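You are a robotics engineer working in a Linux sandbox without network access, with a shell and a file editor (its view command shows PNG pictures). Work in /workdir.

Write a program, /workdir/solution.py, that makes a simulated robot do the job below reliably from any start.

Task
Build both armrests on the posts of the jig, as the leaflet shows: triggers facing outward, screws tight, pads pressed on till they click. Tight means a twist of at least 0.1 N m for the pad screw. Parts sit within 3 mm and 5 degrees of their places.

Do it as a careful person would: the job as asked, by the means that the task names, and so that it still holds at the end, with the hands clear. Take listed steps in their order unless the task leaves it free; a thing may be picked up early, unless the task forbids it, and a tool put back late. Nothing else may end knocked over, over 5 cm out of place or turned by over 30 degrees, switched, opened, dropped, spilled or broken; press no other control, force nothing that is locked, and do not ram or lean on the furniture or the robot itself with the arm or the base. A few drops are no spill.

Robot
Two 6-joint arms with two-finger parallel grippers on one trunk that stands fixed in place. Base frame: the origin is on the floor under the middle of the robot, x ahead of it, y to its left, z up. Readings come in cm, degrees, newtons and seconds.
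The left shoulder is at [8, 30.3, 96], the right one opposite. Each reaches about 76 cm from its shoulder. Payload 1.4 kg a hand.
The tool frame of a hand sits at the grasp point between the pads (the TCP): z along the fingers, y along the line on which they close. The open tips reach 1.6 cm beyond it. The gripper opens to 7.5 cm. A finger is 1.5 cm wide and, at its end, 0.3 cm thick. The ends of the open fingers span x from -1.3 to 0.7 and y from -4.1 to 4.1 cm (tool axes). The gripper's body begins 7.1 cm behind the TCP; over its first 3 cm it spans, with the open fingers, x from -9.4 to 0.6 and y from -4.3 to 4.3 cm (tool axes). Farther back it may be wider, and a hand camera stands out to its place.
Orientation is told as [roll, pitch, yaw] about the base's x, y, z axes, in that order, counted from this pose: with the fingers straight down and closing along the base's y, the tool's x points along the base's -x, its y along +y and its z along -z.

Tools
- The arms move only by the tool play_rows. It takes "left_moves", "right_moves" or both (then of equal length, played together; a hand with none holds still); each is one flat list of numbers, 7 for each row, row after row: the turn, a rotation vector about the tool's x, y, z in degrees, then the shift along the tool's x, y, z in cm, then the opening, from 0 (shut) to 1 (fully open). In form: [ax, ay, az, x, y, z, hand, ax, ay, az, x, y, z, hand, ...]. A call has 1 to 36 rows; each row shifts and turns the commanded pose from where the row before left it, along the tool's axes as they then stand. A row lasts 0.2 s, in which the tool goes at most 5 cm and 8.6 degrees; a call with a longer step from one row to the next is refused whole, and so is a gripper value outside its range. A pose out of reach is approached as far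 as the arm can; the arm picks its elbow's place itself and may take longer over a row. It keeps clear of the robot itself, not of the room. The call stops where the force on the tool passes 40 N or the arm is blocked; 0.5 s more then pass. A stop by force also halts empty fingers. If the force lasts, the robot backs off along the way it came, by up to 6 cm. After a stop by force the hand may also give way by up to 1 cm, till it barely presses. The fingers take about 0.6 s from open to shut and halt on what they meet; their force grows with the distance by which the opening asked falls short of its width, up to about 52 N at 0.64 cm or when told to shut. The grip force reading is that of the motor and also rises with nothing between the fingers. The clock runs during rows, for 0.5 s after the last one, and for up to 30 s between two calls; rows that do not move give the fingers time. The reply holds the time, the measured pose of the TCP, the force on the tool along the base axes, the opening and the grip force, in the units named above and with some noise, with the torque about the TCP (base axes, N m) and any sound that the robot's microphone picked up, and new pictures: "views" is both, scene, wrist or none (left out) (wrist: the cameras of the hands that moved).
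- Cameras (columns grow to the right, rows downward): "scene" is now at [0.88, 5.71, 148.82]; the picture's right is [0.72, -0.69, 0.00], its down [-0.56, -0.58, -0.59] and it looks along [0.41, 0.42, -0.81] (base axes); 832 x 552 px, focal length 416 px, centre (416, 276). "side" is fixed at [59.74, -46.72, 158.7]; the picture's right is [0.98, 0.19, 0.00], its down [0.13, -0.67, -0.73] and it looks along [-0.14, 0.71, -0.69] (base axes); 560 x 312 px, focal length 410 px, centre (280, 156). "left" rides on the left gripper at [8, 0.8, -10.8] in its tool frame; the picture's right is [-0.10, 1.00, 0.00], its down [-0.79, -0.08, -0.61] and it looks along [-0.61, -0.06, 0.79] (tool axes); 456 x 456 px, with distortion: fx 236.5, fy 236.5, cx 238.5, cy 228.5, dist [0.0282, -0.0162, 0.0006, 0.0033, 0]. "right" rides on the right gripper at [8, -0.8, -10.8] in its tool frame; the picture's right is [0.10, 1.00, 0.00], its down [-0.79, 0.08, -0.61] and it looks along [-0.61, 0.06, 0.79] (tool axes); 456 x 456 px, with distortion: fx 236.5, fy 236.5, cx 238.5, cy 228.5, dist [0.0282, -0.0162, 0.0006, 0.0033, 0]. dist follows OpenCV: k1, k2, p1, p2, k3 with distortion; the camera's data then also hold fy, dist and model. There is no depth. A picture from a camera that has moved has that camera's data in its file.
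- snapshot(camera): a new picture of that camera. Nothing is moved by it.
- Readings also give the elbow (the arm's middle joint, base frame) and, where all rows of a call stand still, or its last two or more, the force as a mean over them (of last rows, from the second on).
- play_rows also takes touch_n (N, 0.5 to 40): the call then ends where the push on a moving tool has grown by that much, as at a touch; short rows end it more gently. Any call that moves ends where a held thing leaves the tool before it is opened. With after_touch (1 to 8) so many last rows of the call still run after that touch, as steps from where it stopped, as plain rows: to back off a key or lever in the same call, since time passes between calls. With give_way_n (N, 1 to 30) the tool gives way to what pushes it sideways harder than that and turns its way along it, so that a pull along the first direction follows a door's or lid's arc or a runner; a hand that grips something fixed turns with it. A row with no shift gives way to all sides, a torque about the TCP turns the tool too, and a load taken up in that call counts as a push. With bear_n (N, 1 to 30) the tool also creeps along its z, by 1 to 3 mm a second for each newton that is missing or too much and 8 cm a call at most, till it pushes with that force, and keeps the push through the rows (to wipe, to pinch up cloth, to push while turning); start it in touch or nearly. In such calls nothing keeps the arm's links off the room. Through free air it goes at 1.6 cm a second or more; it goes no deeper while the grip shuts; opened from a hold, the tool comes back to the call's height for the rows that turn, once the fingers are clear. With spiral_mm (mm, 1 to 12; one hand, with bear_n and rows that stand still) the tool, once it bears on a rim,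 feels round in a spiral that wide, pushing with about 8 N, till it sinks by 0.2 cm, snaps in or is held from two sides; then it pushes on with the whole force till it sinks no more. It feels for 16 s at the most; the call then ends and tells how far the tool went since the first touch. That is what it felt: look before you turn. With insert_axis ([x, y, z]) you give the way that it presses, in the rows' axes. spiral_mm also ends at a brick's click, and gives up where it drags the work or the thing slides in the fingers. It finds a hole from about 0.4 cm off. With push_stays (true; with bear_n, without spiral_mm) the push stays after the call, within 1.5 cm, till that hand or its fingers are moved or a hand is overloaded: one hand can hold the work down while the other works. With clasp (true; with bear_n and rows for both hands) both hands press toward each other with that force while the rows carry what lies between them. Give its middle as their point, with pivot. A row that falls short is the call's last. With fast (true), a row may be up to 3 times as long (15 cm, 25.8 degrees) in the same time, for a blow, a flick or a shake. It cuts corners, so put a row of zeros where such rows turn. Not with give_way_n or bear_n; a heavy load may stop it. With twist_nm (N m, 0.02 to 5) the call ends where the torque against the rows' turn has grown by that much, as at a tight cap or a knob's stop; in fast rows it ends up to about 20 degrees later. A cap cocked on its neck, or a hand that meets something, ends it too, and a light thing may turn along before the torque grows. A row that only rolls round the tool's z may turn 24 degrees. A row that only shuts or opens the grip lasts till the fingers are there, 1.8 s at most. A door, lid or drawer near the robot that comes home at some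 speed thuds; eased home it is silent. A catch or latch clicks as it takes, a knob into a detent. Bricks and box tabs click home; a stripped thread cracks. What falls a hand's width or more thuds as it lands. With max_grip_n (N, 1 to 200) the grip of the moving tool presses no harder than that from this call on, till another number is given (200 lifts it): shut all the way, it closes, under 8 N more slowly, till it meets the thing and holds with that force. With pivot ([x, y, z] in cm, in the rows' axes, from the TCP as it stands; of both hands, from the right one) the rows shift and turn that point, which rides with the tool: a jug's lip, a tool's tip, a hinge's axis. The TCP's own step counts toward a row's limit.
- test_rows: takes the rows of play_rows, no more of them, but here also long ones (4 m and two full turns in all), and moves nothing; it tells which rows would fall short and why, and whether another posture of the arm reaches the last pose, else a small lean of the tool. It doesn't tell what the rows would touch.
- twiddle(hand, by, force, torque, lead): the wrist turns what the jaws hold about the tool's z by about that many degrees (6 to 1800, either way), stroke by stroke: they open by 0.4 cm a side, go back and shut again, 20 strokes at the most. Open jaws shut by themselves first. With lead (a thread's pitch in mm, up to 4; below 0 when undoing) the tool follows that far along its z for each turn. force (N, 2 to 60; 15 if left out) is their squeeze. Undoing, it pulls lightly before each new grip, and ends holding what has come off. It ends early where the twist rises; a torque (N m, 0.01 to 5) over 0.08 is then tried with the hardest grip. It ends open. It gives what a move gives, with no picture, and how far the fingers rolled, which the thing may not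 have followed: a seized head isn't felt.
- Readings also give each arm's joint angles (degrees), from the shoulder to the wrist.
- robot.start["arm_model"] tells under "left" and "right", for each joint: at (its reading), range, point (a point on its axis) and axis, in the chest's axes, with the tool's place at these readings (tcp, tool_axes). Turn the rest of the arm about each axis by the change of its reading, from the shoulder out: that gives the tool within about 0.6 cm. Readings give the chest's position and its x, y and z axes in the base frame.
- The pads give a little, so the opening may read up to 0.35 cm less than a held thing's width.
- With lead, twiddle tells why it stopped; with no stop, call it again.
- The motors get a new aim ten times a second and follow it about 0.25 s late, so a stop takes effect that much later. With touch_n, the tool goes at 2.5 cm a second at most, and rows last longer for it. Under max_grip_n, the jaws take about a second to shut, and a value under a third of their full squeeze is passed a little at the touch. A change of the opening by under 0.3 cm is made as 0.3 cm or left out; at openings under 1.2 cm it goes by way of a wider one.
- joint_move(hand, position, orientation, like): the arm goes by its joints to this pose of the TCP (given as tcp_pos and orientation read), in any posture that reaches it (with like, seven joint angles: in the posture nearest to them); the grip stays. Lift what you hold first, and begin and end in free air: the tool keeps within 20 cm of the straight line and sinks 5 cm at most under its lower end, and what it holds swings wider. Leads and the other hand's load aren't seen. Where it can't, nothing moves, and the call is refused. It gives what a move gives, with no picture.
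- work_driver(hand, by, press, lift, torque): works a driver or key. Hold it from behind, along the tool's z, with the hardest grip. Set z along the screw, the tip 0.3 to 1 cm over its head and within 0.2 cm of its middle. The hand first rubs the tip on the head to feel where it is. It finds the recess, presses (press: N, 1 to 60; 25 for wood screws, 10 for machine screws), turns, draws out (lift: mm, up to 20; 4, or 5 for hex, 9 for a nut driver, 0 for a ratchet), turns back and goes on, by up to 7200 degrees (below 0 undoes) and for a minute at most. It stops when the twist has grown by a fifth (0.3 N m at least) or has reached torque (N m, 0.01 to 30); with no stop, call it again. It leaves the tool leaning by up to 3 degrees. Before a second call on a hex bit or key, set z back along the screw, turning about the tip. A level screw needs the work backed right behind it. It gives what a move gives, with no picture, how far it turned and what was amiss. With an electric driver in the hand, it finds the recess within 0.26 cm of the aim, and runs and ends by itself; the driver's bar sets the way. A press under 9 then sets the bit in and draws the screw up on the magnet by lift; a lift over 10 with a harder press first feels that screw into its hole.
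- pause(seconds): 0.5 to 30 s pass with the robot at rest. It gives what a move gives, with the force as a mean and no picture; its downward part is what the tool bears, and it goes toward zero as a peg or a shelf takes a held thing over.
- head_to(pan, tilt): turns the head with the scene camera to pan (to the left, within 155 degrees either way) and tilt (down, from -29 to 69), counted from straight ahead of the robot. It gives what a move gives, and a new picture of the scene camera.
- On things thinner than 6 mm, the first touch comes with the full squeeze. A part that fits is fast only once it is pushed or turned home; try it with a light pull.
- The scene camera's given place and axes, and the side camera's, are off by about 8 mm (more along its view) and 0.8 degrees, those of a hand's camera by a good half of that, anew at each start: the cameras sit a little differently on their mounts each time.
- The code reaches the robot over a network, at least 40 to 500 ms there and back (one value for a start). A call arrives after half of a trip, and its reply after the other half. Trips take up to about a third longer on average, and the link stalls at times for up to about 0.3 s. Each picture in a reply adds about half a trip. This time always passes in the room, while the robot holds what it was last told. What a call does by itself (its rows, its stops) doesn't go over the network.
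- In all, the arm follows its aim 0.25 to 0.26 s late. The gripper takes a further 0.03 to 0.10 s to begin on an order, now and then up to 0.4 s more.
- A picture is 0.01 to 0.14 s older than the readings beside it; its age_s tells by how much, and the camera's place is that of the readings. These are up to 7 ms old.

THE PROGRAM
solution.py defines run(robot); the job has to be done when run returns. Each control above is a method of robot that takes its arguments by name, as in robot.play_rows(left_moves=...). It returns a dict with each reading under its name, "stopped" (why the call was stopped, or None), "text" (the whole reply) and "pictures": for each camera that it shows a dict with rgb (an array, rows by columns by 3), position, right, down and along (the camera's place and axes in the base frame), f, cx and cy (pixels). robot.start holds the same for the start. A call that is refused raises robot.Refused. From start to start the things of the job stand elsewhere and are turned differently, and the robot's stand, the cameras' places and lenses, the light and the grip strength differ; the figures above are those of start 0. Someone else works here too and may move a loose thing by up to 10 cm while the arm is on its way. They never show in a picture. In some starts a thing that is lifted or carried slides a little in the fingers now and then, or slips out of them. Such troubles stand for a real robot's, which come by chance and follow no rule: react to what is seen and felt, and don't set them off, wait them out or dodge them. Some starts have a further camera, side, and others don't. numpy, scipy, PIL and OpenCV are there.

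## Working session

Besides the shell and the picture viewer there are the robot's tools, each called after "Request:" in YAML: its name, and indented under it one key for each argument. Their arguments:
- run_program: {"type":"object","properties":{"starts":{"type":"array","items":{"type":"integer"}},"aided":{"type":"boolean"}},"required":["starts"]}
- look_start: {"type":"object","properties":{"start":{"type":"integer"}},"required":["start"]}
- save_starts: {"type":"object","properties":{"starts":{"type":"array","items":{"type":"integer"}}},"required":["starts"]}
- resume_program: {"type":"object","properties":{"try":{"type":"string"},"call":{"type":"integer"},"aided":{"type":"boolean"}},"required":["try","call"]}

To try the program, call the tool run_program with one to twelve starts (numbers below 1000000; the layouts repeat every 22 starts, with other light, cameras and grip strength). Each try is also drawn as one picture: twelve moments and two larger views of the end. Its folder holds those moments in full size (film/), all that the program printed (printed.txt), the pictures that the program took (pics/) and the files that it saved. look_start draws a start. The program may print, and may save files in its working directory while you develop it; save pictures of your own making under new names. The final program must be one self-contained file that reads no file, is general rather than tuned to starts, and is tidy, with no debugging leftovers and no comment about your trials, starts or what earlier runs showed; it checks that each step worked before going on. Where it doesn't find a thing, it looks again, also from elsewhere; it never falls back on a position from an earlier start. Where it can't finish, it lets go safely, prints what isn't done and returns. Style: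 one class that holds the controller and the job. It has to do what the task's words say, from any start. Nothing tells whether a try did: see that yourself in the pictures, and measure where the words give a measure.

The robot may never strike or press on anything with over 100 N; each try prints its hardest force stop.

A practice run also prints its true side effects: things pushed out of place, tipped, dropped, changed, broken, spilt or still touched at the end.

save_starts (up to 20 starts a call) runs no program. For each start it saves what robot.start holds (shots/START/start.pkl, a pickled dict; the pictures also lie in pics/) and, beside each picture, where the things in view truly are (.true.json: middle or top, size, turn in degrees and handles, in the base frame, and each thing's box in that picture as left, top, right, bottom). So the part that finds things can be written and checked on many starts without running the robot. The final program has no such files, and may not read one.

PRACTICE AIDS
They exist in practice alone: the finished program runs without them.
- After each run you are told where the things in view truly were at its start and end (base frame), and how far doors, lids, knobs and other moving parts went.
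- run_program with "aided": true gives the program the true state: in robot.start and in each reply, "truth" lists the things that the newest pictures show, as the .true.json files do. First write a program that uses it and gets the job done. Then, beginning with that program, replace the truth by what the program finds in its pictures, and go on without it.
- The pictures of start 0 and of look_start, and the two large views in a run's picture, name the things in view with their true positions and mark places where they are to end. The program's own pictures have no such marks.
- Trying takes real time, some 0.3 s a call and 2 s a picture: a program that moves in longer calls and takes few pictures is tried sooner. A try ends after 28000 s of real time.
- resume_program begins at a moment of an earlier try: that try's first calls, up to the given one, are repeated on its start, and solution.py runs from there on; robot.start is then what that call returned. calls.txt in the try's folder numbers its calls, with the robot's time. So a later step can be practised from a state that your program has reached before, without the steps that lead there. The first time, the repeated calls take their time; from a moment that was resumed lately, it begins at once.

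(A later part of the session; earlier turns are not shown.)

```bash
cd /workdir; cat src/f_job.py
```

```text
    # ------------------------------------------------------------ handling parts

    def find(self, kind):
        """A loose part of this kind, and the close view in which it has just been seen."""
        for _ in range(6):
            if not any(thing.sure for thing in self.loose(kind)):
                self.survey()
                self.locate(kind, 1)
            known = [thing for thing in self.loose(kind) if thing.sure]
            if not known:
                break
            view, thing = self.look_at(min(known, key=lambda thing: thing.tries))
            if thing:
                return view, thing
        raise Trouble('no %s was found' % kind)

    def spot(self, view, thing):
        """Find a part anew in the view of the hand that is about to take it."""
        kind, others = thing.kind, [other for other in self.things if other is not thing]
        options, least = [], (0.5 if kind in SHINY else 0.65) - 0.15 * has_fallen(thing)
        offsets = NEARBY
        if kind in SHINY:
            offsets = [(0, 0)] + [(pose - thing.pose)[:2, 3] for _, pose in detect(view, kind, others, thing.pose[:3, 3], 1.5, 1, RESTS[kind])]
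        for offset in offsets:
            part = resting(kind, shift(*offset) @ thing.pose, 0.5, 3)
            view.hand.step = np.zeros(6)
            seen, share = fit([(view, part)], others + [part], (4, 3, 2, 2), 5)[0]
            options.append((share if seen > 5 else least - 0.01 * norm(offset), world(part), view.hand.step))
            if share > 0.8 and kind not in SHINY:
                break
        share, pose, view.hand.step = max(options, key=first)
        self.note('pre-grasp', np.array([o[0] for o in options]), pose[:3,3]-thing.pose[:3,3], view.hand.step, pictures=[(view, [body(kind, pose)])])
        if share < least:
            self.forget(thing)
            raise Trouble('the %s is no longer where it was' % kind)
        thing.pose = pose

    def pick(self, arm, thing, grasp):
        kind = thing.kind
        self.park(self.other(arm))
        above = inverse(arm, shift(z=3.5) @ thing.pose @ grasp.approach)
        arm.opening = next((opening for opening in (7.5, 6, 4.5, 3) if opening > grasp.opening
                            and self.clearance(arm, above, opening) > 1), grasp.opening)
        view = self.go_and_look(arm, above)
        if astray(thing):
            self.align(view)
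        else:
            self.spot(view, thing)
        self.trust(arm, view.hand)
        goal = thing.pose @ grasp.approach
        wider = [grasp.opening + extra for extra in ((0.8,) if kind in SHINY else (2.8, 1.6, 0.8))]
        room = partial(self.clearance, arm, inverse(arm, goal), ignore=[thing], table=False, partner=False, sweep=3.5)
        self.jaws(arm, next((opening for opening in np.minimum(wider, FULL_OPENING) if room(opening) > 0.8), grasp.opening))
        self.line(arm, shift(z=0.6) @ goal)
        self.settle(arm, goal, FINGERTIPS, -0.12, 0.12, 0.08)
        miss = to_step(inv(self.tool(arm)) @ goal)
        self.jaws(arm, 0, grasp.squeeze or PARTS[kind].squeeze)
        arm.held, arm.grip, arm.grip_width = thing, from_step(miss * [1, 0, 1, 0, 1, 0]) @ inv(grasp.pose), grasp.width
        arm.first_grip, thing.seat = arm.grip, None
        self.note('gripped', miss, arm.width, self.reply[arm.name + '_grasp_force'])
        self.line(arm, shift(z=3.5) @ goal, learn=0)
        if grasp.twists:
            arm.grip_width = max(arm.width, 0.7 if kind == 'screw' else grasp.width - 0.25)
        self.check_grip(arm)

    def check_grip(self, arm):
        if arm.width < 0.25:
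            self.lose(arm)
        if abs(arm.width - arm.grip_width + 0.1) > 0.4:
            raise Trouble('the %s is not in the fingers as it should be' % arm.held.kind)

    def release(self, arm, way):
        """Open the fingers a little and draw the hand back."""
        room, arm.held = 0.5 if arm.held.kind == 'screw' else 0.9, None
        self.jaws(arm, arm.width + room)
        self.line(arm, shift(*way) @ self.tool(arm), learn=0, shake=room > 0.5, hold=2)

    def put_down(self, arm, pose):
        goal = pose @ inv(arm.grip)
        goal = shift(z=max(0, TABLE + 0.06 - apply(goal, FINGER[:, :3])[:, 2].min())) @ goal
        self.travel(arm, shift(z=3) @ goal)
        self.line(arm, shift(z=0.4) @ goal)
        self.settle(arm, goal, FINGERTIPS, 0.1, 0.5, 0.2, 3)
        height = apply(self.tool(arm), FINGERTIPS)[2] - apply(goal, FINGERTIPS)[2]
        self.probe(arm, FINGERTIPS, height + 0.1, height - 0.2)
        arm.held.pose, arm.held.distance = pose, np.inf
        overhung = arm.held.kind == 'column' and pose[2, 2] > 0.7 and goal[2, 3] < TABLE + 6
        self.release(arm, -4.5 * unit(goal[:3, 2] * [1, 1, 0]) + [0, 0, 0.5] if overhung else [0, 0, 3.5])

    def rake(self, thing):
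        """Push a part into the open with shut fingers."""
        arm, tool, way, outcome = self.choose_stroke(thing, self.poke, 75, 1)
        self.note('RAKE', thing.kind, arm.name, apply(tool, FINGER_ENDS), way, inverse(arm, tool), outcome[:2, 3], yaw_of(outcome))
        self.park(self.other(arm))
        self.jaws(arm, 0, 20)
        self.travel(arm, shift(z=3) @ tool)
        self.line(arm, shift(z=0.6) @ tool)
        self.settle(arm, tool, FINGER_ENDS, -0.1, 0.1, 0.12, 5)
        self.sweep(arm, tool, FINGER_ENDS, way)
        thing.pose, thing.distance = outcome, np.inf
        self.look_at(thing)

    def drag(self, thing):
        """Draw a long part that lies beyond the fingers' reach nearer, with the driver's bit for a hook."""
        _, start, way, outcome = self.choose_stroke(thing, self.hook, 84, 1.8)
        self.note('DRAG', thing.kind, thing.pose[:2, 3], yaw_of(thing.pose), start[:3, 3], way, outcome[:2, 3], yaw_of(outcome))
        arm = self.draw_driver([[start], [shift(*way) @ start]])
        tool = start @ inv(arm.grip)
        self.travel(arm, shift(z=3.5) @ tool)
        self.line(arm, shift(z=0.6) @ tool)
        self.settle(arm, tool, self.tip(arm), -0.2, 0.4, 0.3, 4, 3)
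        self.sweep(arm, tool, self.tip(arm), way)
        thing.pose, thing.distance = outcome, np.inf
        self.stow_driver(arm)
        self.look_at(thing)

    def set_aside(self, arm):
        """Put what the hand holds back on the table: level if it can be, or else with the hand turned as it was at the pick."""
        stages, spheres = self.staging_poses(arm.held), box_beads(BOXES[arm.held.kind])
        slid = to_step(arm.grip @ inv(arm.first_grip)) * [1, 0, 1, 0, 1, 0]
        arm.grip = from_step(slid * (arm.held.kind not in SHINY)) @ arm.first_grip
        if not np.isfinite(self.put_costs(arm, arm.held, stages, [grasp(inv(arm.grip), arm.width)], 3.2).min()):
            now, then = (place_beads(stages[0] @ inv(arm.first_grip) @ grip, spheres)[:, 2].min() for grip in (arm.grip, arm.first_grip))
            stages, arm.grip = shift(z=max(then - now, 0)) @ stages, arm.first_grip
        self.put_down(arm, stages[self.best_pose(arm, shift(z=0.3) @ stages, 3.2)])

    def tip_out(self, arm, end, away):
        """Tilt the held plate over a free spot, clear of a place, so that what lies in it slides off one end."""
        stages = self.staging_poses(arm.held)
        stages = stages[norm(stages[:, :2, 3] - away[:2]) > 10]
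        options, boxes = [], self.obstacles([arm.held])
        for side, low in itertools.product((1, -1), repeat=2):
            corner = shift(2 * side, 7 * low)
            tilts = np.array([shift(z=0.7) @ shift(x=2 * side) @ rot(X, -low * angle) @ rot(Y, side * min(angle, 18)) @ inv(corner)
                              for angle in range(0, 61, 10)])
            poses = stages[:, None] @ tilts
            costs = self.put_costs(arm, arm.held, poses.reshape(-1, 4, 4), [grasp(inv(arm.grip), arm.width)], 1).reshape(len(stages), -1)
            room = box_gap(np.c_[apply(stages, [0, 3 * low, 0.5]), np.zeros(len(stages))][:, None], *boxes)
            for path, cost in zip(poses, costs.max(1) + (low != end) + 0.2 * np.maximum(9 - room, 0) + self.random.uniform(0, 0.6, len(stages))):
                options.append((cost, path @ inv(arm.grip)))
        for cost, path in sorted(options, key=first)[:40]:
            if np.isfinite(cost) and self.clearance(arm, inverse(arm, path), partner=False).min() > 0.4:
                self.travel(arm, shift(z=2.5) @ path[0])
                self.drive(arm, inverse(arm, path).repeat(2, 0), learn=0)
                self.play(arm, [arm.aim + (-1) ** k * np.array([0, 0, 0, 1.5, 1.5, 4]) for k in range(8)] + [arm.aim], hold=3)
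                self.note('tipped', cost, arm.held.pose[:3, 3])
                self.line(arm, shift(z=1) @ path[-1], learn=0)
                return
        raise Trouble('there is no room to tip the plate out')

    def post_observer(self, arm, seat):
        """Bring the other hand's camera to where it best adds to what this hand's camera tells of the held part."""
        observer, part, marks = self.other(arm), arm.held, np.array(PARTS[arm.held.kind].marks)
        observer.opening = FULL_OPENING
        hands, parts = self.robot_bodies()
        parts = [piece for piece in parts if hands[arm.name] in lineage(piece)]

        def telling(viewer, q):
            camera = body('block', forward(viewer, q) @ viewer.mount)
            blockers = [piece for piece in parts if piece.kind != 'camera' or viewer is observer]
            return information(Record(**{**vars(viewer.lens), 'camera': camera, 'robot_parts': blockers}), part, self.things)

        def doubt(q):
            covariance = np.linalg.inv(own + telling(observer, q))
            levers = np.vstack([np.c_[np.eye(3), np.radians(np.cross(np.eye(3), mark)).T] for mark in marks])
            return np.diag(levers @ covariance @ levers.T) @ np.tile([1, 1, 0.3], len(marks))

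        own = telling(arm, self.joints(arm)) + np.diag(np.array([0.3, 0.3, 0.3, 4, 4, 4]) ** -2.0)
        for near, far in ((13, 22), (20, 34)):
            options, rays = self.viewpoints(observer, apply(world(part), marks.mean(0)), near, far, clear=False)
            steep = unit(rays)[:, 2]
            good = (steep > 0.2) & (norm(options - self.joints(observer)) > 25)
            for height in (seat.part.stand, seat.part.entry + 3.5):
                good &= self.apart(observer, options, inverse(arm, self.over(arm, seat, height))) > 1.5
            merits = [doubt(q) * (1 + 6 * max(seat.part.steep - rise, 0)) for q, rise in zip(options[good][:70], steep[good])]
            for goal in options[good][np.argsort(merits)[:25 * (len(merits) > 3)].astype(int)]:
                if self.route(observer, goal, 0):
                    self.travel(observer, goal)
                    return

    def measure(self, arm):
        """Find from both hands' cameras how the held part sits in the fingers, and where the hands are against the jig."""
        views = self.views(arm, self.other(arm))
        hand, shiny = views[0].hand, arm.held.kind in SHINY
        grip, doubt, pivot = arm.grip, GRIP_DOUBT, shift(*FINGERTIPS)
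        if shiny:
            # Coils and threads are hard to make out, so each look starts afresh from how they were at the pick.
            grip = arm.first_grip
            doubt, pivot = AXIAL_GRIP_DOUBT, pivot @ rot(Y, np.degrees(np.arctan2(grip[0, 2], grip[2, 2])))
        fixed = [thing for thing in self.things if not thing.loose and thing.kind in ('jig', 'column', 'trigger', 'plate', 'holder')]
        fingers = [part for part in views[1].robot_parts if part.kind == 'finger' and part.parent is hand]

        def sight(swing, slide, wide):
            guess = pivot @ rot(Y, swing) @ inv(pivot) @ grip @ shift(z=-slide)
            held = loosened(arm.held.kind, guess, np.multiply(doubt, [wide, 1, wide, 1, wide, 1]), pivot, hand)
            bodies = [thing if thing is self.jig else loosened(thing.kind, thing.usual, SEAT_DOUBT, thing.usual @ shift(*PARTS[thing.kind].middle))
                      for thing in fixed]
            others = bodies + [held] + [thing for thing in self.things if thing not in fixed + [arm.held]]
            for view in views:
                view.hand.step = np.zeros(6)
            fit([(views[1], item) for item in bodies], others, (4, 3), 4)
            carried = [(view, held) for view in views] + [(views[1], finger) for finger in fingers]
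            search(carried + [(views[0], item) for item in bodies], others, [hand, held.parent], reach=16 if wide == 1 else 28)
            results = fit(carried + [(view, item) for view in views for item in bodies], others, (3, 3, 2, 2))
            self.note('measured', results[:4], held.parent.step, hand.step, views[1].hand.step, np.array([overall(results[4 + k::len(bodies)]) for k in range(len(bodies))]),
                      pictures=[(view, bodies + [held] + fingers) for view in views])
            return overall(results[:2]), world(held), list(map(world, bodies)), [view.hand.step for view in views]

        outcomes = [sight(0, 0, 1)]
        for swing, slide in SLIPS:
            if not shiny and max(outcomes, key=first)[0] < 0.7:
                outcomes.append(sight(swing, slide, 3))
        share, pose, poses, steps = max(outcomes, key=first)
        if not shiny and share < 0.58:
            raise Trouble('the %s cannot be made out in the fingers' % arm.held.kind)
        for thing, found in zip(fixed, poses):
            thing.pose = found
        for view, step in zip(views, steps):
            view.hand.step = step
            self.trust(view.arm, view.hand)
        arm.grip, arm.held.pose = inv(world(hand)) @ pose, pose

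    def miss(self, arm, seat):
        """Where the leading point of the held part is, counted from its place."""
        mark = PARTS[arm.held.kind].marks[0]
        return apply(inv(seat.host.pose) @ self.tool(arm) @ arm.grip, mark) - apply(seat.offset, mark)

    def over(self, arm, seat, height, aside=(0, 0)):
        """The tool pose that holds the part over its seat."""
        return seat.host.pose @ shift(*aside, height) @ seat.offset @ inv(arm.grip)

    def tip(self, arm):
        return apply(arm.grip, PARTS[arm.held.kind].marks[0])

    def hover(self, arm, seat, height, aside=(0, 0), highest=0.7, lowest=0.12, looks=4):
        """Bring the held part, by eye, to where a dip of the shoulder lands it at this height over its seat."""
        part = seat.part
        for _ in range(looks):
            self.settle(arm, self.over(arm, seat, height, aside), self.tip(arm), lowest, highest, part.aim, 4, part.turn)
            self.measure(arm)
            self.note('hover', self.miss(arm, seat), to_step(inv(seat.host.pose @ seat.offset) @ arm.held.pose)[3:])
            if self.settle(arm, self.over(arm, seat, height, aside), self.tip(arm), lowest - 0.07, highest + 0.2, 1.25 * part.aim, 0, 1.5 * part.turn):
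                return

    def approach(self, arm, seat):
        """Carry the held part to just over its seat, with the other hand's camera looking on."""
        self.travel(arm, self.over(arm, seat, seat.part.entry + 1.5))
< truncated lines 249-340 >
...arm))
        self.travel(arm, shift(z=2.5) @ tool)
        self.jaws(arm, 0, 20)
        self.line(arm, shift(z=-0.2) @ tool, learn=0)
        for newtons in (18, 22, 26, 30, 34, 38):
            self.bear(arm, inverse(arm, tool), FINGER_ENDS, 5)
            self.lean(arm, tool, FINGER_ENDS, newtons * force, 4, 2)
            self.note('  pressed', newtons, apply(self.tool(arm), FINGER_ENDS) - apply(tool, FINGER_ENDS), self.reply[arm.name + '_wrist_force'])
            self.lean(arm, tool, FINGER_ENDS, [0, 0, -3], 3, 0)
            if self.heard('snap'):
                break
        self.line(arm, shift(z=2.5) @ tool, learn=0)
        if not self.heard('snap'):
            raise Trouble('the pad did not click')

    def heard(self, word):
        return any(word in sound for sound in self.sounds)

    def insert(self, arm, seat, grasp):
        """Put the held part into its seat and let go of it; if it does not rest there as it should, take it again."""
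        thing, self.sounds = arm.held, []
        for attempt in range(3):
            if attempt:
                thing.pose = flat(*thing.pose[:2, 3], yaw_of(thing.pose), max(thing.pose[2, 3], (seat.host.pose @ seat.offset)[2, 3] + grasp.release))
                self.pick(arm, thing, grasp)
            if thing.kind == 'pad':
                self.seat_pad(arm, seat)
            else:
                self.enter(arm, seat, grasp.release)
            if thing.kind == 'column':
                self.slide_down(arm, seat)
            elif thing.kind == 'plate':
                self.hover(arm, seat, 0.35, highest=0.13, lowest=-0.13, looks=6)
            elif thing.kind == 'screw':
                self.note('unrelaxed', self.miss(arm, seat), apply(inv(seat.host.pose @ seat.offset) @ self.tool(arm), FINGER[:, :3])[:, 2].min())
                self.relax(arm)
            self.note('down', self.miss(arm, seat))
            self.release(arm, [0, 0, 3.5])
            if thing.kind == 'screw':
                self.unsure = arm, thing
            if self.unsure or self.seated(arm, thing, seat):
                return
        self.forget(thing)
        raise Trouble('the %s does not stay in its seat' % thing.kind)

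    def check_seat(self):
        """Look whether the part that is in doubt rests in its seat."""
        arm, thing = self.unsure
        thing.seat.post.parts.pop(thing.seat.name, None)
        thing.loose = True
        self.park(self.other(arm))
        if thing.kind == 'screw':
            self.check_screw(thing, thing.seat)
        elif not self.seated(arm, thing, thing.seat, (1, 2), 0.15):
            self.forget(thing)
        self.unsure = None

    def check_screw(self, screw, seat):
        """Look down into a plate. A screw that stands in its hole counts as mounted, and one that has toppled is taken back to the table."""
        plate, place, findings = seat.post.parts['plate'], seat.host.pose @ seat.offset, []
        self.things = [thing for thing in self.things if thing is not screw and not astray(thing)]
        for _ in range(6):
            view = self.look_down(apply(place, [0, 0, 0.5]), 16, 0.98)
            if view is None:
                raise Trouble('there is no way to look into the plate')
            share = self.align(view)[plate]
            if share > 0.42:
                findings.append(stray_screw(view, plate, np.copysign(3.6, (inv(plate.pose) @ place)[1, 3])))
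            self.note('SCREW', share, findings and (round(findings[-1][0], 3), findings[-1][2]), view.arm.name, unit(world(view.camera)[:3, 3] - place[:3, 3])[2], pictures=[(view, [plate, body('screw', findings[-1][1] if findings and findings[-1][0] > 0.035 else place @ shift(z=0.68))])])
            if len(findings) == 3 or len(findings) == 1 and findings[0][0] < 0.022 and not findings[0][2]:
                break
            self.look_elsewhere(view, place[:3, 3])
        if not findings:
            for name in ('plate', *holes(seat.post)):
                self.forget(seat.post.parts.pop(name, screw))
            return
        strength, pose, _ = sorted(findings, key=first)[len(findings) // 2]
        if strength > 0.037:
            stray = body('screw', pose)
            stray.loose = stray.sure = True
            self.things.append(stray)
            move = self.choose_move(stray, [seat], False)
            if move is None:
                raise Trouble('no hand gets at the screw in the plate')
            self.note('RETRIEVE', move.arm.name, move.cost, bool(move.grasp.twists), inverse(move.arm, pose @ move.grasp.approach))
            self.pick(move.arm, stray, move.grasp)
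            self.put_down(move.arm, move.target)
        elif np.mean([empty for _, _, empty in findings]) > 0.5:
            self.forget(screw)
        else:
            self.things.append(screw)
            self.count_in(screw, seat, place)

    def count_in(self, thing, seat, pose):
        thing.pose = thing.usual = pose @ shift(z=seat.part.stand)
        thing.loose, seat.post.parts[seat.name] = False, thing

    def seated(self, arm, thing, seat, looks=(0, 1, 2), caution=0):
        """Whether a part is seen to rest in its seat, and so counts as mounted. In doubt, the hand's camera looks again from elsewhere."""
        part, let_go, place = seat.part, thing.pose, seat.host.pose @ seat.offset
        for look in looks:
            if look:
                options, rays = self.viewpoints(arm, top_of(thing), part.distance - 4, part.distance + 6)
                if len(options):
                    self.travel(arm, options[np.argmax(unit(rays)[:, 2] + self.random.uniform(0, 0.4, len(options)))], hold=3)
            views, results = self.views(arm, self.other(arm)), []
            for guess, roam in ((place, 0), (let_go, 0), (let_go, 2)):
                results.append(self.inspect(thing, views, guess, roam))
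                share, thing.pose = max(results, key=first)
                beside, over = self.misfit(thing, seat)
                self.note('INSERTED', thing.kind, share, self.misfit(thing, seat))
                if share > caution + (0.45 if thing.kind in SHINY else 0.6) and beside < part.play and over < 0.4:
                    found = to_step(inv(place) @ thing.pose) * [1, 1, 0, 0, 0, 1] * (thing.kind in ('trigger', 'plate'))
                    self.count_in(thing, seat, place @ from_step(found))
                    return True
        return False

    def misfit(self, thing, seat):
        """How far the marks of a part lie beside their places at the most, and how far over them."""
        marks = PARTS[thing.kind].marks
        misses = apply(inv(seat.host.pose) @ thing.pose, marks) - apply(seat.offset, marks)
        return np.array([norm(misses[:, :2]).max(), misses[:, 2].max()])

    def inspect(self, thing, views, guess, roam):
        """How much of a part's outline is seen where it has come to rest on the jig, and its pose. It is sought near a guess."""
        part = loosened(thing.kind, guess, [0.3, 0.3, 0.5, 4, 4, 4], guess @ shift(*PARTS[thing.kind].middle))
        fixed = [t for t in self.things if not t.loose and t.kind in ('jig', 'column', 'trigger', 'plate') and t is not thing]
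        others = [part] + [t for t in self.things if t is not thing]
        if roam:
            search([(view, part) for view in views], others, [part.parent], roam, 24)
        results = fit([(view, item) for item in [part] + fixed for view in views], others, (5, 4, 3, 2, 2), 3).reshape(-1, len(views), 2)
        self.note('inspected', results[0], part.parent.step, np.array([overall(r) for r in results[1:]]), pictures=[(view, [part]) for view in views])
        return overall(results[0]), world(part)

    def seats(self, kind, post, hole=0):
        """The poses in which a part may go onto a post; hole tells a screw's place along the column's top."""
        height, yaws = SEATS[kind]
        if kind == 'column':
            host, offsets = self.jig, [shift(0, 7 * post.side, height) @ rot(Z, 90 * post.side)]
        else:
            host = {**post.plan, **post.parts}['plate' if kind == 'pad' else 'column']
            height -= post.driven.get(hole, 0)
            offsets = [shift(1.35 * (kind == 'trigger'), hole, height) @ rot(Z, yaw) for yaw in yaws]
        return [Record(post=post, name=hole or kind, part=PARTS[kind], host=host, offset=offset) for offset in offsets]

    def open_seats(self, kind):
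        """The seats that a part of this kind may take next. Of a post's screws the far one comes first, so no hand passes over one."""
        seats = []
        for post in self.posts:
            for name in [name for name in (holes(post) if kind == 'screw' else [kind]) if name not in post.parts][:1]:
                seats += self.seats(kind, post, name if kind == 'screw' else 0)
        return seats

    # ------------------------------------------------------------ the driver

    def draw_driver(self, places):
        """Take the driver from its holder, with the arm and the grasp that reach all places; each is a list of poses that would serve."""
        grasps = GRASPS['driver']

        def costs(arm):
            return self.put_costs(arm, self.driver, [self.driver.pose], grasps, 7.5)[0] + sum(
                self.put_costs(arm, self.driver, poses, grasps, 2.5).min(0) for poses in places)

        cost, arm, grasp = min(((cost, arm, grasp.pose) for arm in self.arms.values() for cost, grasp in zip(costs(arm), grasps)), key=first)
        if not np.isfinite(cost):
            raise Trouble('no grasp of the driver reaches all places')
        self.park(self.other(arm))
        arm.opening = FULL_OPENING
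        view = self.go_and_look(arm, self.driver.pose @ grasp @ shift(z=-6))
        foot = body('block', self.holder.pose, sigma=[0.6, 0.6, 0.05, 0.1, 0.1, 2])
        pair = [body('driver', DRIVER_STOWED, foot), body('holder', np.eye(4), foot)]
        results = fit([(view, item) for item in pair], pair, (6, 4, 3, 2, 2), 10)
        self.note('driver', cost, results, foot.step, view.hand.step, pictures=[(view, pair[::-1])])
        if results[0, 1] < 0.5:
            raise Trouble('the driver is not in its holder')
        self.driver.pose, self.holder.pose = map(world, pair)
        self.holder.usual = self.holder.pose
        self.trust(arm, view.hand)
        goal = self.driver.pose @ grasp
        self.line(arm, goal)
        self.settle(arm, goal, FINGERTIPS, -0.15, 0.15, 0.08)
        self.jaws(arm, 0)
        start, arm.aim = self.tool(arm), arm.read.copy()
        arm.held, arm.grip, arm.grip_width = self.driver, inv(start) @ self.driver.pose, grasps[0].width
        self.note('gripped', to_step(inv(goal) @ start), arm.width)
        self.check_grip(arm)
        for rise in range(1, 9):
            self.line(arm, shift(z=rise) @ start, learn=0)
            self.note('  drawn', rise, to_step(inv(self.holder.pose) @ self.driver.pose), self.reply[arm.name + '_wrist_force'])
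            if self.tool(arm)[2, 3] < start[2, 3] + rise - 2.5:
                raise Trouble('the driver sticks in its holder')
        return arm

    def set_bit(self, arm, seat):
        """Put the bit into a screw's recess."""
        self.approach(arm, seat)
        for aside in self.feel_about(arm, seat):
            self.hover(arm, seat, seat.part.mouth, aside, lowest=0.2)
            height = self.miss(arm, seat)[2]
            self.probe(arm, self.tip(arm), height - seat.part.stand + 0.15, height - seat.part.entry - 0.1)
            self.measure(arm)
            miss = self.miss(arm, seat)
            self.note('bit', miss)
            if norm(miss[:2] - aside) < 0.17 and miss[2] < seat.part.mouth - 0.16:
                return
            self.hoist(arm, self.tip(arm), seat.part.entry + 0.5 - miss[2])
        raise Trouble('the bit does not find the screw')

    def run_screw(self, arm, seat):
        """Press the driver on till its clutch clicks; returns whether the screw is tight."""
        start, height = self.tool(arm), self.miss(arm, seat)[2]
        force, most, heights, twists, self.sounds = 11.0, 15.0, [], [], []
        self.bear(arm, inverse(arm, start), self.tip(arm), 6)
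        for _ in range(30):
            q = inverse(arm, shift(z=max(self.miss(arm, seat)[2] - height, -1.4)) @ start)
            while self.bear(arm, q, self.tip(arm), force)['stopped'] and force > 8:
                force = most = force - 0.75
            reply = self.call('pause', seconds=2)
            heights.append(self.miss(arm, seat)[2])
            twists.append(reply[arm.name + '_moment'][2])
            self.note('  run', force, self.miss(arm, seat), twists[-1], reply[arm.name + '_wrist_force'])
            if self.heard('click') or norm(self.miss(arm, seat)[:2]) > 0.8 or len(heights) > 8 and heights[-9] - heights[-1] < 0.04:
                break
            if len(heights) > 1 and heights[-2] - heights[-1] < 0.08:
                force = min(force + 0.75, most)
        twisted = self.heard('click') or np.mean(twists[-3:]) - np.percentile(twists, 10) > 0.22
        self.bear(arm, q, self.tip(arm), 3)
        # The twist that is left in the bit wedges it in the recess.
        centre = apply(self.tool(arm), self.tip(arm))
        unwound = shift(*centre) @ rot(Z, 8) @ shift(*-centre) @ self.tool(arm)
        self.line(arm, unwound, learn=0, push=(self.tip(arm), [0, 0, -3]))
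        self.measure(arm)
        miss = self.miss(arm, seat)
        self.note('run', twisted, miss, self.reply[arm.name + '_moment'])
        seated = norm(miss[:2]) < 0.45
        if seated:
            seat.post.driven[seat.name] = np.clip(seat.part.stand - miss[2] + seat.post.driven.get(seat.name, 0), 0, 0.75)
        for turn in (0, 5, -5, 10):
            self.line(arm, shift(z=2.5) @ shift(*centre) @ rot(Z, turn) @ shift(*-centre) @ unwound, learn=0)
            self.note('  out', self.miss(arm, seat))
            if self.miss(arm, seat)[2] > miss[2] + 1.2:
                return twisted and seated and seat.post.driven[seat.name] > 0.42
        raise Trouble('the bit sticks in the screw')

    def slide_down(self, arm, seat):
        """Let the held part slide down its guide till it stops."""
        for _ in range(12):
            height = self.miss(arm, seat)[2]
            self.line(arm, self.over(arm, seat, max(height - 1, -0.2)), step=0.3, learn=0.3 * (height > 1), push=(self.tip(arm), [0, 0, -0.5]))
            self.note('  slid', self.miss(arm, seat), self.reply[arm.name + '_wrist_force'])
            if self.miss(arm, seat)[2] > height - 0.05:
                return

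    def stow_driver(self, arm):
        seat = Record(part=PARTS['driver'], host=self.holder, offset=DRIVER_STOWED)
        self.enter(arm, seat)
        self.slide_down(arm, seat)
        self.note('stowed', self.miss(arm, seat))
        arm.held = None
        self.jaws(arm, FULL_OPENING)
        self.line(arm, self.tool(arm) @ shift(z=-6), learn=0)
        self.driver.pose = self.holder.pose @ DRIVER_STOWED
```

```bash
cd /workdir; sed -n 245,345p src/f_job.py; cat src/g_main.py
```

```text
    def approach(self, arm, seat):
        """Carry the held part to just over its seat, with the other hand's camera looking on."""
        self.travel(arm, self.over(arm, seat, seat.part.entry + 1.5))
        arm.held.seat = seat
        self.check_grip(arm)
        self.post_observer(arm, seat)
        self.measure(arm)
        self.line(arm, self.over(arm, seat, seat.part.entry + 0.7))

    def feel_about(self, arm, seat):
        """Places round a seat's middle to try in turn; every few tries the onlooking camera moves to a new spot."""
        for count, aside in enumerate(SEARCH):
            if count % 3 == 2:
                self.post_observer(arm, seat)
                self.measure(arm)
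            yield aside

    def upper_hole(self, seat):
        """How far the plate's hole lies beside a screw's seat in the column."""
        spots = apply(inv(seat.host.pose) @ seat.post.parts['plate'].pose, PARTS['plate'].marks)
        return min(spots[:, :2] - seat.offset[:2, 3], key=norm)

    def enter(self, arm, seat, release=None):
        """Feel the held part into the mouth of its seat, and on to the height at which it is to be let go, if one is given."""
        part, screw = seat.part, arm.held.kind == 'screw'
        self.approach(arm, seat)
        for aside in self.feel_about(arm, seat):
            # As the wrist yields, a screw's tip skids the way that the fingers point.
            aim = aside + 0.6 * self.upper_hole(seat) - 0.11 * (inv(seat.host.pose) @ self.tool(arm))[:2, 2] if screw else aside
            self.hover(arm, seat, part.mouth, aim, 0.7 + part.entry - part.mouth, 0.12 + part.entry - part.mouth)
            height = self.miss(arm, seat)[2]
            self.probe(arm, self.tip(arm), height - part.mouth + 0.33, height - part.entry - 0.1)
            self.note('probed', self.miss(arm, seat), np.array(aim, float))
            if self.sink(arm, seat, release):
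                return
            for radius in part.rubs:
                self.measure(arm)
                centre = aside + self.upper_hole(seat) if screw and self.miss(arm, seat)[2] > part.entry - 0.12 else aside
                self.scrub(arm, self.tip(arm), apply(self.over(arm, seat, 0, centre), self.tip(arm)), radius)
                self.note('rubbed', np.array(centre, float), self.miss(arm, seat))
                if self.sink(arm, seat, release):
                    return
            self.hoist(arm, self.tip(arm), part.entry + 0.45 - self.miss(arm, seat)[2])
        raise Trouble('the %s does not go in' % arm.held.kind)

    def sink(self, arm, seat, release):
        """Whether the held part is in the mouth of its seat and goes on to the height of its release."""
        height = self.miss(arm, seat)[2]
        if height > seat.part.mouth - 0.16:
            return False
        if release and height > release + 0.1:
            self.probe(arm, self.tip(arm), height - release, 0)
        return not release or self.miss(arm, seat)[2] < min(release + 0.25, seat.part.mouth - 0.22)

    def seat_pad(self, arm, seat):
        """Hook the pad's pocket over one corner of the plate, draw it against the plate's end and side, and level it."""
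        def askew(side, end, roll, pitch, across, along, height=0):
            return (seat.host.pose @ seat.offset @ shift(-1.9 * side, 7 * end, 1.1 + height) @ rot(Y, side * roll) @ rot(X, -end * pitch)
                    @ shift(side * (1.9 + across), end * (along - 7)) @ inv(arm.grip))

        self.approach(arm, seat)
        corners = sorted(itertools.product((1, -1), repeat=2), key=lambda signs: -joint_room(inverse(arm, askew(*signs, 6, 2.5, 0, 0, 0.9))))
        for side, end in corners:
            point, axes = self.tip(arm), (seat.host.pose @ seat.offset)[:3, :3] * [side, end, 1]
            self.line(arm, askew(side, end, 6, 2.5, 0.3, 0.3, 0.9))
            self.settle(arm, askew(side, end, 6, 2.5, 0.3, 0.3), point, 0.6, 1.1, 0.08, 4, 0.6)
            for pose, force in (((6, 2.5, 0.3, 0.3), [0, 0, -3]), ((6, 2.5, 0.3, 0), [0, -3, -2.5]), ((6, 0, 0.3, 0), [0, -2.5, -3]),
                                ((6, 0, 0, 0), [-4, 0, -3]), ((0, 0, 0, 0, -0.5), [-3, 0, -5]), ((0, 0, 0, 0, -0.9), [0, 0, -6])):
                self.lean(arm, askew(side, end, *pose), point, axes @ force)
            self.lean(arm, self.tool(arm), point, [0, 0, -1], 2)
            self.measure(arm)
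            self.note('pad', self.misfit(arm.held, seat))
            if (self.misfit(arm.held, seat) < [0.5, 0.55]).all():
                return
            self.line(arm, self.over(arm, seat, seat.part.entry + 0.8), learn=0)
            self.check_grip(arm)
            self.measure(arm)
        raise Trouble('the pad does not go onto its plate')

    def press_home(self, pad):
        """Press on the middle of a pad with shut fingers, harder each time, till it clicks."""
        top, options = apply(pad.pose, [0, 0, PAD_HEIGHT]), []
        tools = np.array([pinch(*top, heading, tilt) for heading in range(-80, 81, 10) for tilt in range(0, 61, 4)])
        for arm in self.arms.values():
            for tool, cost in zip(tools, self.grasp_costs(arm, pad, tools, 0, 2.5)):
                if np.isfinite(cost):
                    q = inverse(arm, tool)
                    way = apply(tool, FINGER_ENDS) - link_poses(arm, q)[2][:3, 3]
                    force = np.r_[way[:2] / max(-way[2], norm(way[:2]) / 0.4), -1]
                    options.append((cost + 30 * abs(self.lead(arm, q, (FINGER_ENDS, force))).max(), arm, tool, force))
        if not options:
            raise Trouble('no hand reaches the top of the pad')
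        cost, arm, tool, force = min(options, key=first)
        self.note('press', cost, arm.name, inverse(arm, tool), force)
        self.park(self.other(arm))
        self.travel(arm, shift(z=2.5) @ tool)
        self.jaws(arm, 0, 20)
        self.line(arm, shift(z=-0.2) @ tool, learn=0)
        for newtons in (18, 22, 26, 30, 34, 38):
            self.bear(arm, inverse(arm, tool), FINGER_ENDS, 5)

    # ------------------------------------------------------------ the job

    def lacking(self, kind):
        """How many parts of a kind are still to be mounted."""
        return PARTS[kind].count - sum(part.kind == kind for post in self.posts for part in post.parts.values())

    def take_inventory(self):
        """Find all loose parts; a screw may also lie in a plate."""
        self.survey()
        for kind in ('column', 'pad', 'plate', 'trigger', 'spring'):
            self.locate(kind, self.lacking(kind))
        if not self.locate('screw', self.lacking('screw'), sweep=False):
            riders = 0
            for plate in self.loose('plate'):
                view, plate = self.look_at(plate)
                riders += bool(plate and self.rider(view, plate))
            if not self.locate('screw', self.lacking('screw') - riders):
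                self.survey()
                if not self.locate('screw', self.lacking('screw') - riders, sweep=False):
                    self.doubtful = self.loose('plate')
        self.things = [thing for thing in self.things if thing.sure or not thing.loose]
        self.counted = True

    def rider(self, view, plate):
        """The end of a plate near which a screw lies in it, or 0."""
        short = sum(thing.sure for thing in self.loose('screw')) < self.lacking('screw')
        strength, place = clutter(view, plate, [thing for thing in self.things if thing is not plate])
        self.note('clutter', strength, place, short, pictures=[(view, [plate])])
        likely = strength > 0.14 or plate in self.doubtful if short else strength > 0.22 and plate.tries < 3
        return np.copysign(1, place) if likely and plate.tries < 5 else 0

    def gather(self, step):
        """Bring one of those parts of later steps into the open that the growing armrests would put out of reach; returns whether there was one."""
        for thing in [thing for thing in self.things if thing.loose and thing.sure and thing.tries < 5]:
            before = STEPS[:STEPS.index(thing.kind)]
            if step in before and norm(thing.pose[:2, 3] - self.jig.pose[:2, 3]) < 28:
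                present = self.things
                self.things = [other for other in present if not (other.loose and other.kind in before)] + [
                    part for post in self.posts for kind, part in post.plan.items() if kind in before]
                later = self.ease_of_pick(thing)
                self.things = present
                if later > 1.3 and later >= self.ease_of_pick(thing) + 0.3:
                    self.note('GATHER', thing.kind, thing.pose[:2, 3], later)
                    self.carry(*self.look_at(thing), False)
                    return True
        return False

    def carry(self, view, thing, direct=True):
        """Take a part that a view has just shown one move nearer to its seat."""
        if thing is None:
            raise Trouble('a part is no longer where it was')
        thing.tries += 1
        end = self.rider(view, thing) if thing.kind == 'plate' and direct else 0
        move = self.choose_move(thing, self.open_seats(thing.kind), direct and not end)
        if move is None:
            remote = from_shoulder(apply(thing.pose, box_beads(BOXES[thing.kind])[:, :3])).min() > 62
            (self.drag if remote and thing.kind in FOOTPRINTS else self.rake)(thing)
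            return
        self.note('MOVE', thing.kind, thing.pose[:2, 3], move.arm.name, move.cost, move.seat and (move.seat.post.side, move.seat.name), bool(move.grasp.twists), inverse(move.arm, thing.pose @ move.grasp.approach), inverse(move.arm, move.target @ move.grasp.pose))
        self.pick(move.arm, thing, move.grasp)
        if move.seat:
            self.insert(move.arm, move.seat, move.grasp)
            return
        if end:
            self.doubtful = [plate for plate in self.doubtful if plate is not thing]
            self.tip_out(move.arm, end, move.target[:3, 3])
        self.put_down(move.arm, move.target)
        if end:
            self.survey()
            self.locate('screw', self.lacking('screw'), sweep=False)

    def free_hands(self):
        """Draw the hands back from whatever they are near, and put away what they hold."""
        for arm in self.arms.values():
            for _ in range(5):
                if self.clearance(arm, self.joints(arm), partner=False) < 1:
                    higher = inverse(arm, shift(z=2) @ self.tool(arm))
                    self.drive(arm, [higher if joint_room(higher) > 0 else self.joints(arm) - [0, 2, 0, 0, 0, 0]], learn=0)
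        for arm in self.arms.values():
            if arm.held and arm.width < 0.25:
                self.lose(arm)
            elif arm.held is self.driver is not None:
                self.stow_driver(arm)
            elif arm.held:
                self.park(self.other(arm))
                self.set_aside(arm)

    def mount(self, kind):
        for post in self.posts:
            for part in post.parts.values():
                part.pose = part.usual
        if not self.gather(kind):
            self.carry(*self.find(kind))

    def press_pad(self, post):
        self.press_home(post.parts['pad'])
        post.tight.add('pad')

    def tighten(self):
        """Drive home all screws that are not yet tight."""
        screws = [(post, hole) for post in self.posts for hole in holes(post) if hole not in post.tight]
        arm = self.draw_driver([[seat.host.pose @ seat.offset for seat in self.seats('bit', *screw)] for screw in screws])
        for post, hole in screws:
            self.unsure = arm, post.parts[hole]
            for _ in range(3):
                seats = self.seats('bit', post, hole)
                seat = seats[self.best_pose(arm, [seat.host.pose @ seat.offset for seat in seats], seats[0].part.entry + 1.5)]
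                self.set_bit(arm, seat)
                if self.run_screw(arm, seat):
                    post.tight.add(hole)
                    self.note('TIGHT', post.side, hole)
                    break
            else:
                raise Trouble('a screw does not come tight')
        self.unsure = None
        self.stow_driver(arm)

    def to_do(self):
        """What is left of the job, in the leaflet's order: for each step its name and the action that takes it further."""
        if not self.posts:
            return [('find the jig and build the armrests', self.set_up)]
        steps = [('see whether a part is in its seat', self.check_seat)] * bool(self.unsure)
        steps += [('find the parts', self.take_inventory)] * (not self.counted)
        for kind in STEPS:
            if kind == 'pad':
                steps += [('tighten the screws', self.tighten)] * any(set(holes(post)) - post.tight for post in self.posts)
                steps += [('press a pad home', partial(self.press_pad, post)) for post in self.posts if 'pad' in set(post.parts) - post.tight]
            if self.open_seats(kind):
                steps.append(('mount a %s' % kind, partial(self.mount, kind)))
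        return steps + [('take the hands clear', partial(self.park, *self.arms.values()))] * any(map(self.astir, self.arms.values()))

    def progress(self):
        return sum(len(post.parts) + len(post.tight) for post in self.posts)

    def build(self):
        """Work through the steps; after a setback, tidy up, look at the bench anew and go on."""
        best, idle, upset = 0, 0, False
        while self.to_do() and idle < 24 and self.setbacks < 9:
            name, action = self.to_do()[0]
            try:
                if upset and self.posts:
                    self.free_hands()
                upset = False
                action()
            except (Trouble, self.robot.Refused) as trouble:
                print('Setback while trying to %s: %s' % (name, trouble))
                self.note('TROUBLE', trouble)
                self.setbacks, self.counted, upset = self.setbacks + 1, False, True
            self.checkpoint('%04d' % self.n)
            idle += 1
            if self.progress() > best:
                best, idle, self.setbacks = self.progress(), 0, 0

    def run(self):
        try:
            self.build()
        finally:
            left = [name for name, _ in self.to_do()]
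            if left:
                self.let_go()
            print('Not done: %s.' % '; '.join(left) if left else 'Both armrests are built.')

    def let_go(self):
        """Put away what the hands hold and take them clear; failing that, open them where they are."""
        for _ in range(2):
            try:
                self.free_hands()
                self.park(*self.arms.values())
                return
            except (Trouble, self.robot.Refused) as trouble:
                print('Setback while letting go: %s' % trouble)
```

```bash
cd /workdir; ls runs/090_start108/ | grep -E '^o(49|5|6|7)' | tr '\n' ' ' | cut -c1-3000; echo; grep -n -i -E 'SCREW|RETRIEVE|TROUBLE|setback|CARRY' runs/090_start108/printed.txt | cut -c1-170 | tail -40
```

```text
o492_measured_0.jpg o492_measured_1.jpg o498_SCREW_0.jpg o499_SCREW_0.jpg o500_SCREW_0.jpg o518_pre-grasp_0.jpg o528_measured_0.jpg o528_measured_1.jpg o534_measured_0.jpg o534_measured_1.jpg o537_measured_0.jpg o537_measured_1.jpg o540_measured_0.jpg o540_measured_1.jpg o543_measured_0.jpg o543_measured_1.jpg o548_measured_0.jpg o548_measured_1.jpg o551_measured_0.jpg o551_measured_1.jpg o556_measured_0.jpg o556_measured_1.jpg o559_measured_0.jpg o559_measured_1.jpg o562_measured_0.jpg o562_measured_1.jpg o567_measured_0.jpg o567_measured_1.jpg o570_measured_0.jpg o570_measured_1.jpg o573_measured_0.jpg o573_measured_1.jpg o576_measured_0.jpg o576_measured_1.jpg o579_measured_0.jpg o579_measured_1.jpg o584_measured_0.jpg o584_measured_1.jpg o587_measured_0.jpg o587_measured_1.jpg o593_measured_0.jpg o593_measured_1.jpg o598_measured_0.jpg o598_measured_1.jpg o601_measured_0.jpg o601_measured_1.jpg o604_measured_0.jpg o604_measured_1.jpg o607_measured_0.jpg o607_measured_1.jpg o616_measured_0.jpg o616_measured_1.jpg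 o619_measured_0.jpg o619_measured_1.jpg o622_measured_0.jpg o622_measured_1.jpg o625_measured_0.jpg o625_measured_1.jpg o628_measured_0.jpg o628_measured_1.jpg o633_measured_0.jpg o633_measured_1.jpg o636_measured_0.jpg o636_measured_1.jpg o639_measured_0.jpg o639_measured_1.jpg o642_measured_0.jpg o642_measured_1.jpg o645_measured_0.jpg o645_measured_1.jpg o652_measured_0.jpg o652_measured_1.jpg o656_measured_0.jpg o656_measured_1.jpg o659_measured_0.jpg o659_measured_1.jpg o662_measured_0.jpg o662_measured_1.jpg o665_measured_0.jpg o665_measured_1.jpg o671_measured_0.jpg o671_measured_1.jpg o674_measured_0.jpg o674_measured_1.jpg o677_measured_0.jpg o677_measured_1.jpg o680_measured_0.jpg o680_measured_1.jpg o686_measured_0.jpg o686_measured_1.jpg o689_measured_0.jpg o689_measured_1.jpg o692_measured_0.jpg o692_measured_1.jpg o695_measured_0.jpg o695_measured_1.jpg o698_measured_0.jpg o698_measured_1.jpg o704_measured_0.jpg o704_measured_1.jpg o708_measured_0.jpg o708_measured_1.jpg o714_measured_0.jpg o714_measured_1.jpg o717_measured_0.jpg o717_measured_1.jpg o720_measured_0.jpg o720_measured_1.jpg o723_measured_0.jpg o723_measured_1.jpg o729_SCREW_0.jpg o730_driver_0.jpg o749_measured_0.jpg o749_measured_1.jpg o754_measured_0.jpg o754_measured_1.jpg o760_measured_0.jpg o760_measured_1.jpg o763_measured_0.jpg o763_measured_1.jpg o769_measured_0.jpg o769_measured_1.jpg o780_measured_0.jpg o780_measured_1.jpg o785_measured_0.jpg o785_measured_1.jpg o791_measured_0.jpg o791_measured_1.jpg o795_measured_0.jpg o795_measured_1.jpg o798_measured_0.jpg o798_measured_1.jpg 

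1:Setback while trying to press a pad home: the pad did not click
2:Setback while trying to press a pad home: the pad did not click
3:Setback while trying to press a pad home: the pad did not click
4:Setback while trying to press a pad home: the pad did not click
5:Setback while trying to press a pad home: the pad did not click
6:Setback while trying to press a pad home: the pad did not click
7:Setback while trying to press a pad home: the pad did not click
8:Setback while trying to press a pad home: the pad did not click
9:Setback while trying to press a pad home: the pad did not click
```

```bash
cd /workdir; python3 mo.py 4 400 090_108:498 090_108:499 090_108:500 090_108:518 090_108:528 090_108:543 090_108:562 090_108:601 090_108:729
```

```text
(no output)
```

View /workdir/v/b.png

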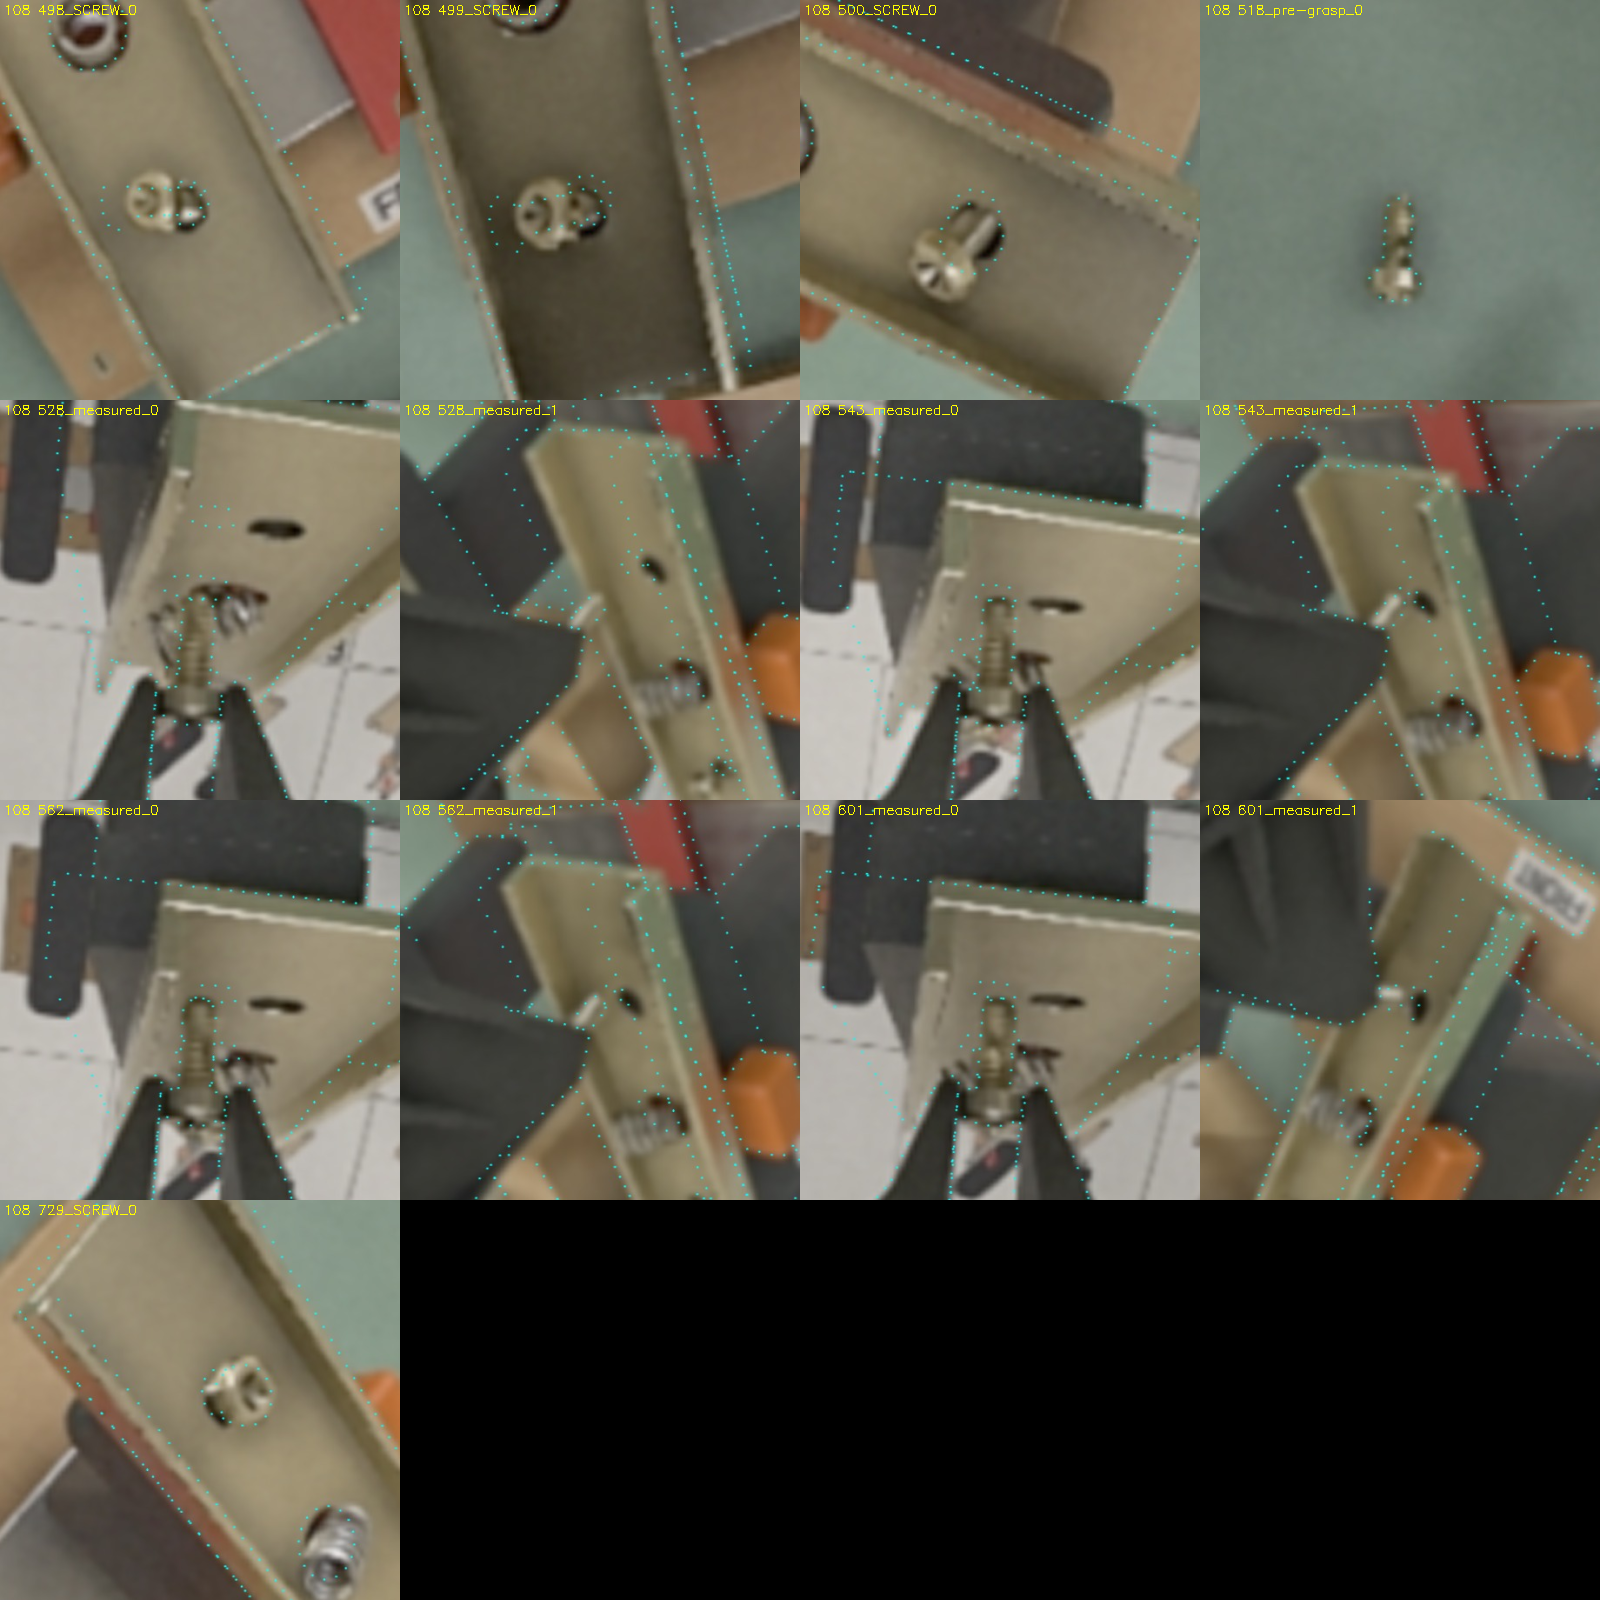

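```bash
cd /workdir; ls runs/090_start108 | grep -v -E '^(o[0-9]|state)' ; cat sp.py; sed -n '499,530p' runs/090_start108/calls.txt | cut -c1-220
```

```text
calls.txt
film
film.png
log.pkl
notes.txt
pics
printed.txt
solution.py
from hk import *
import re
def at(run,n,L=None):
    """The builder as it stood after call n."""
    F=[f for f in glob.glob('runs/%s/state_[0-9]*.pkl'%run) if int(f[-8:-4])<n];D=load(max(F));c,k,d,A=L[n]
    D.reply=d;D.robot=R0
    for h,a in D.arms.items(): a.read,a.slack,a.base,a.width,a.offset=[A[h][k] for k in('read','slack','base','width','offset')]
    return D
if __name__=='__main__':
  run='090_start104';L=readlog(run)
  for n,arm,kind,xy in((70,'right','column',(67,0)),(191,'right','trigger',(39,-3)),(227,'left','trigger',(29,-21)),(241,'left','trigger',(29,-21)),(259,'left','trigger',(29,-21))):
    D=at(run,n,L);t=min(D.loose(kind),key=lambda t:norm(t.pose[:2,3]-xy));v=D.views(D.arms[arm])[0];p=t.pose
    D.note=lambda *a,**k:print(n,*map(fmt,a));t0=time.time()
    try: D.spot(v,t)
    except Trouble as e: print(e)
    print(round(time.time()-t0,1))
499 1545.6 s play_rows
500 1550.3 s play_rows
501 1565.9 s play_rows
502 1568.3 s play_rows
503 1571.2 s play_rows
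504 1573.8 s play_rows
505 1576.3 s play_rows
506 1578.9 s play_rows
507 1581.4 s play_rows
508 1583.4 s play_rows
509 1586.5 s play_rows
510 1594.9 s play_rows
511 1597.8 s play_rows
512 1600.4 s play_rows
513 1602.5 s play_rows
514 1604.7 s play_rows
515 1606.4 s play_rows
516 1609.2 s play_rows
517 1612.8 s play_rows
518 1617.6 s play_rows
519 1619.8 s play_rows
520 1622.8 s play_rows
521 1625.3 s play_rows
522 1627.9 s play_rows
523 1630.2 s play_rows
524 1633.4 s play_rows
525 1639.4 s play_rows
526 1647.8 s play_rows
527 1648.2 s snapshot
528 1648.9 s snapshot
529 1652.8 s play_rows
530 1655.3 s play_rows
```

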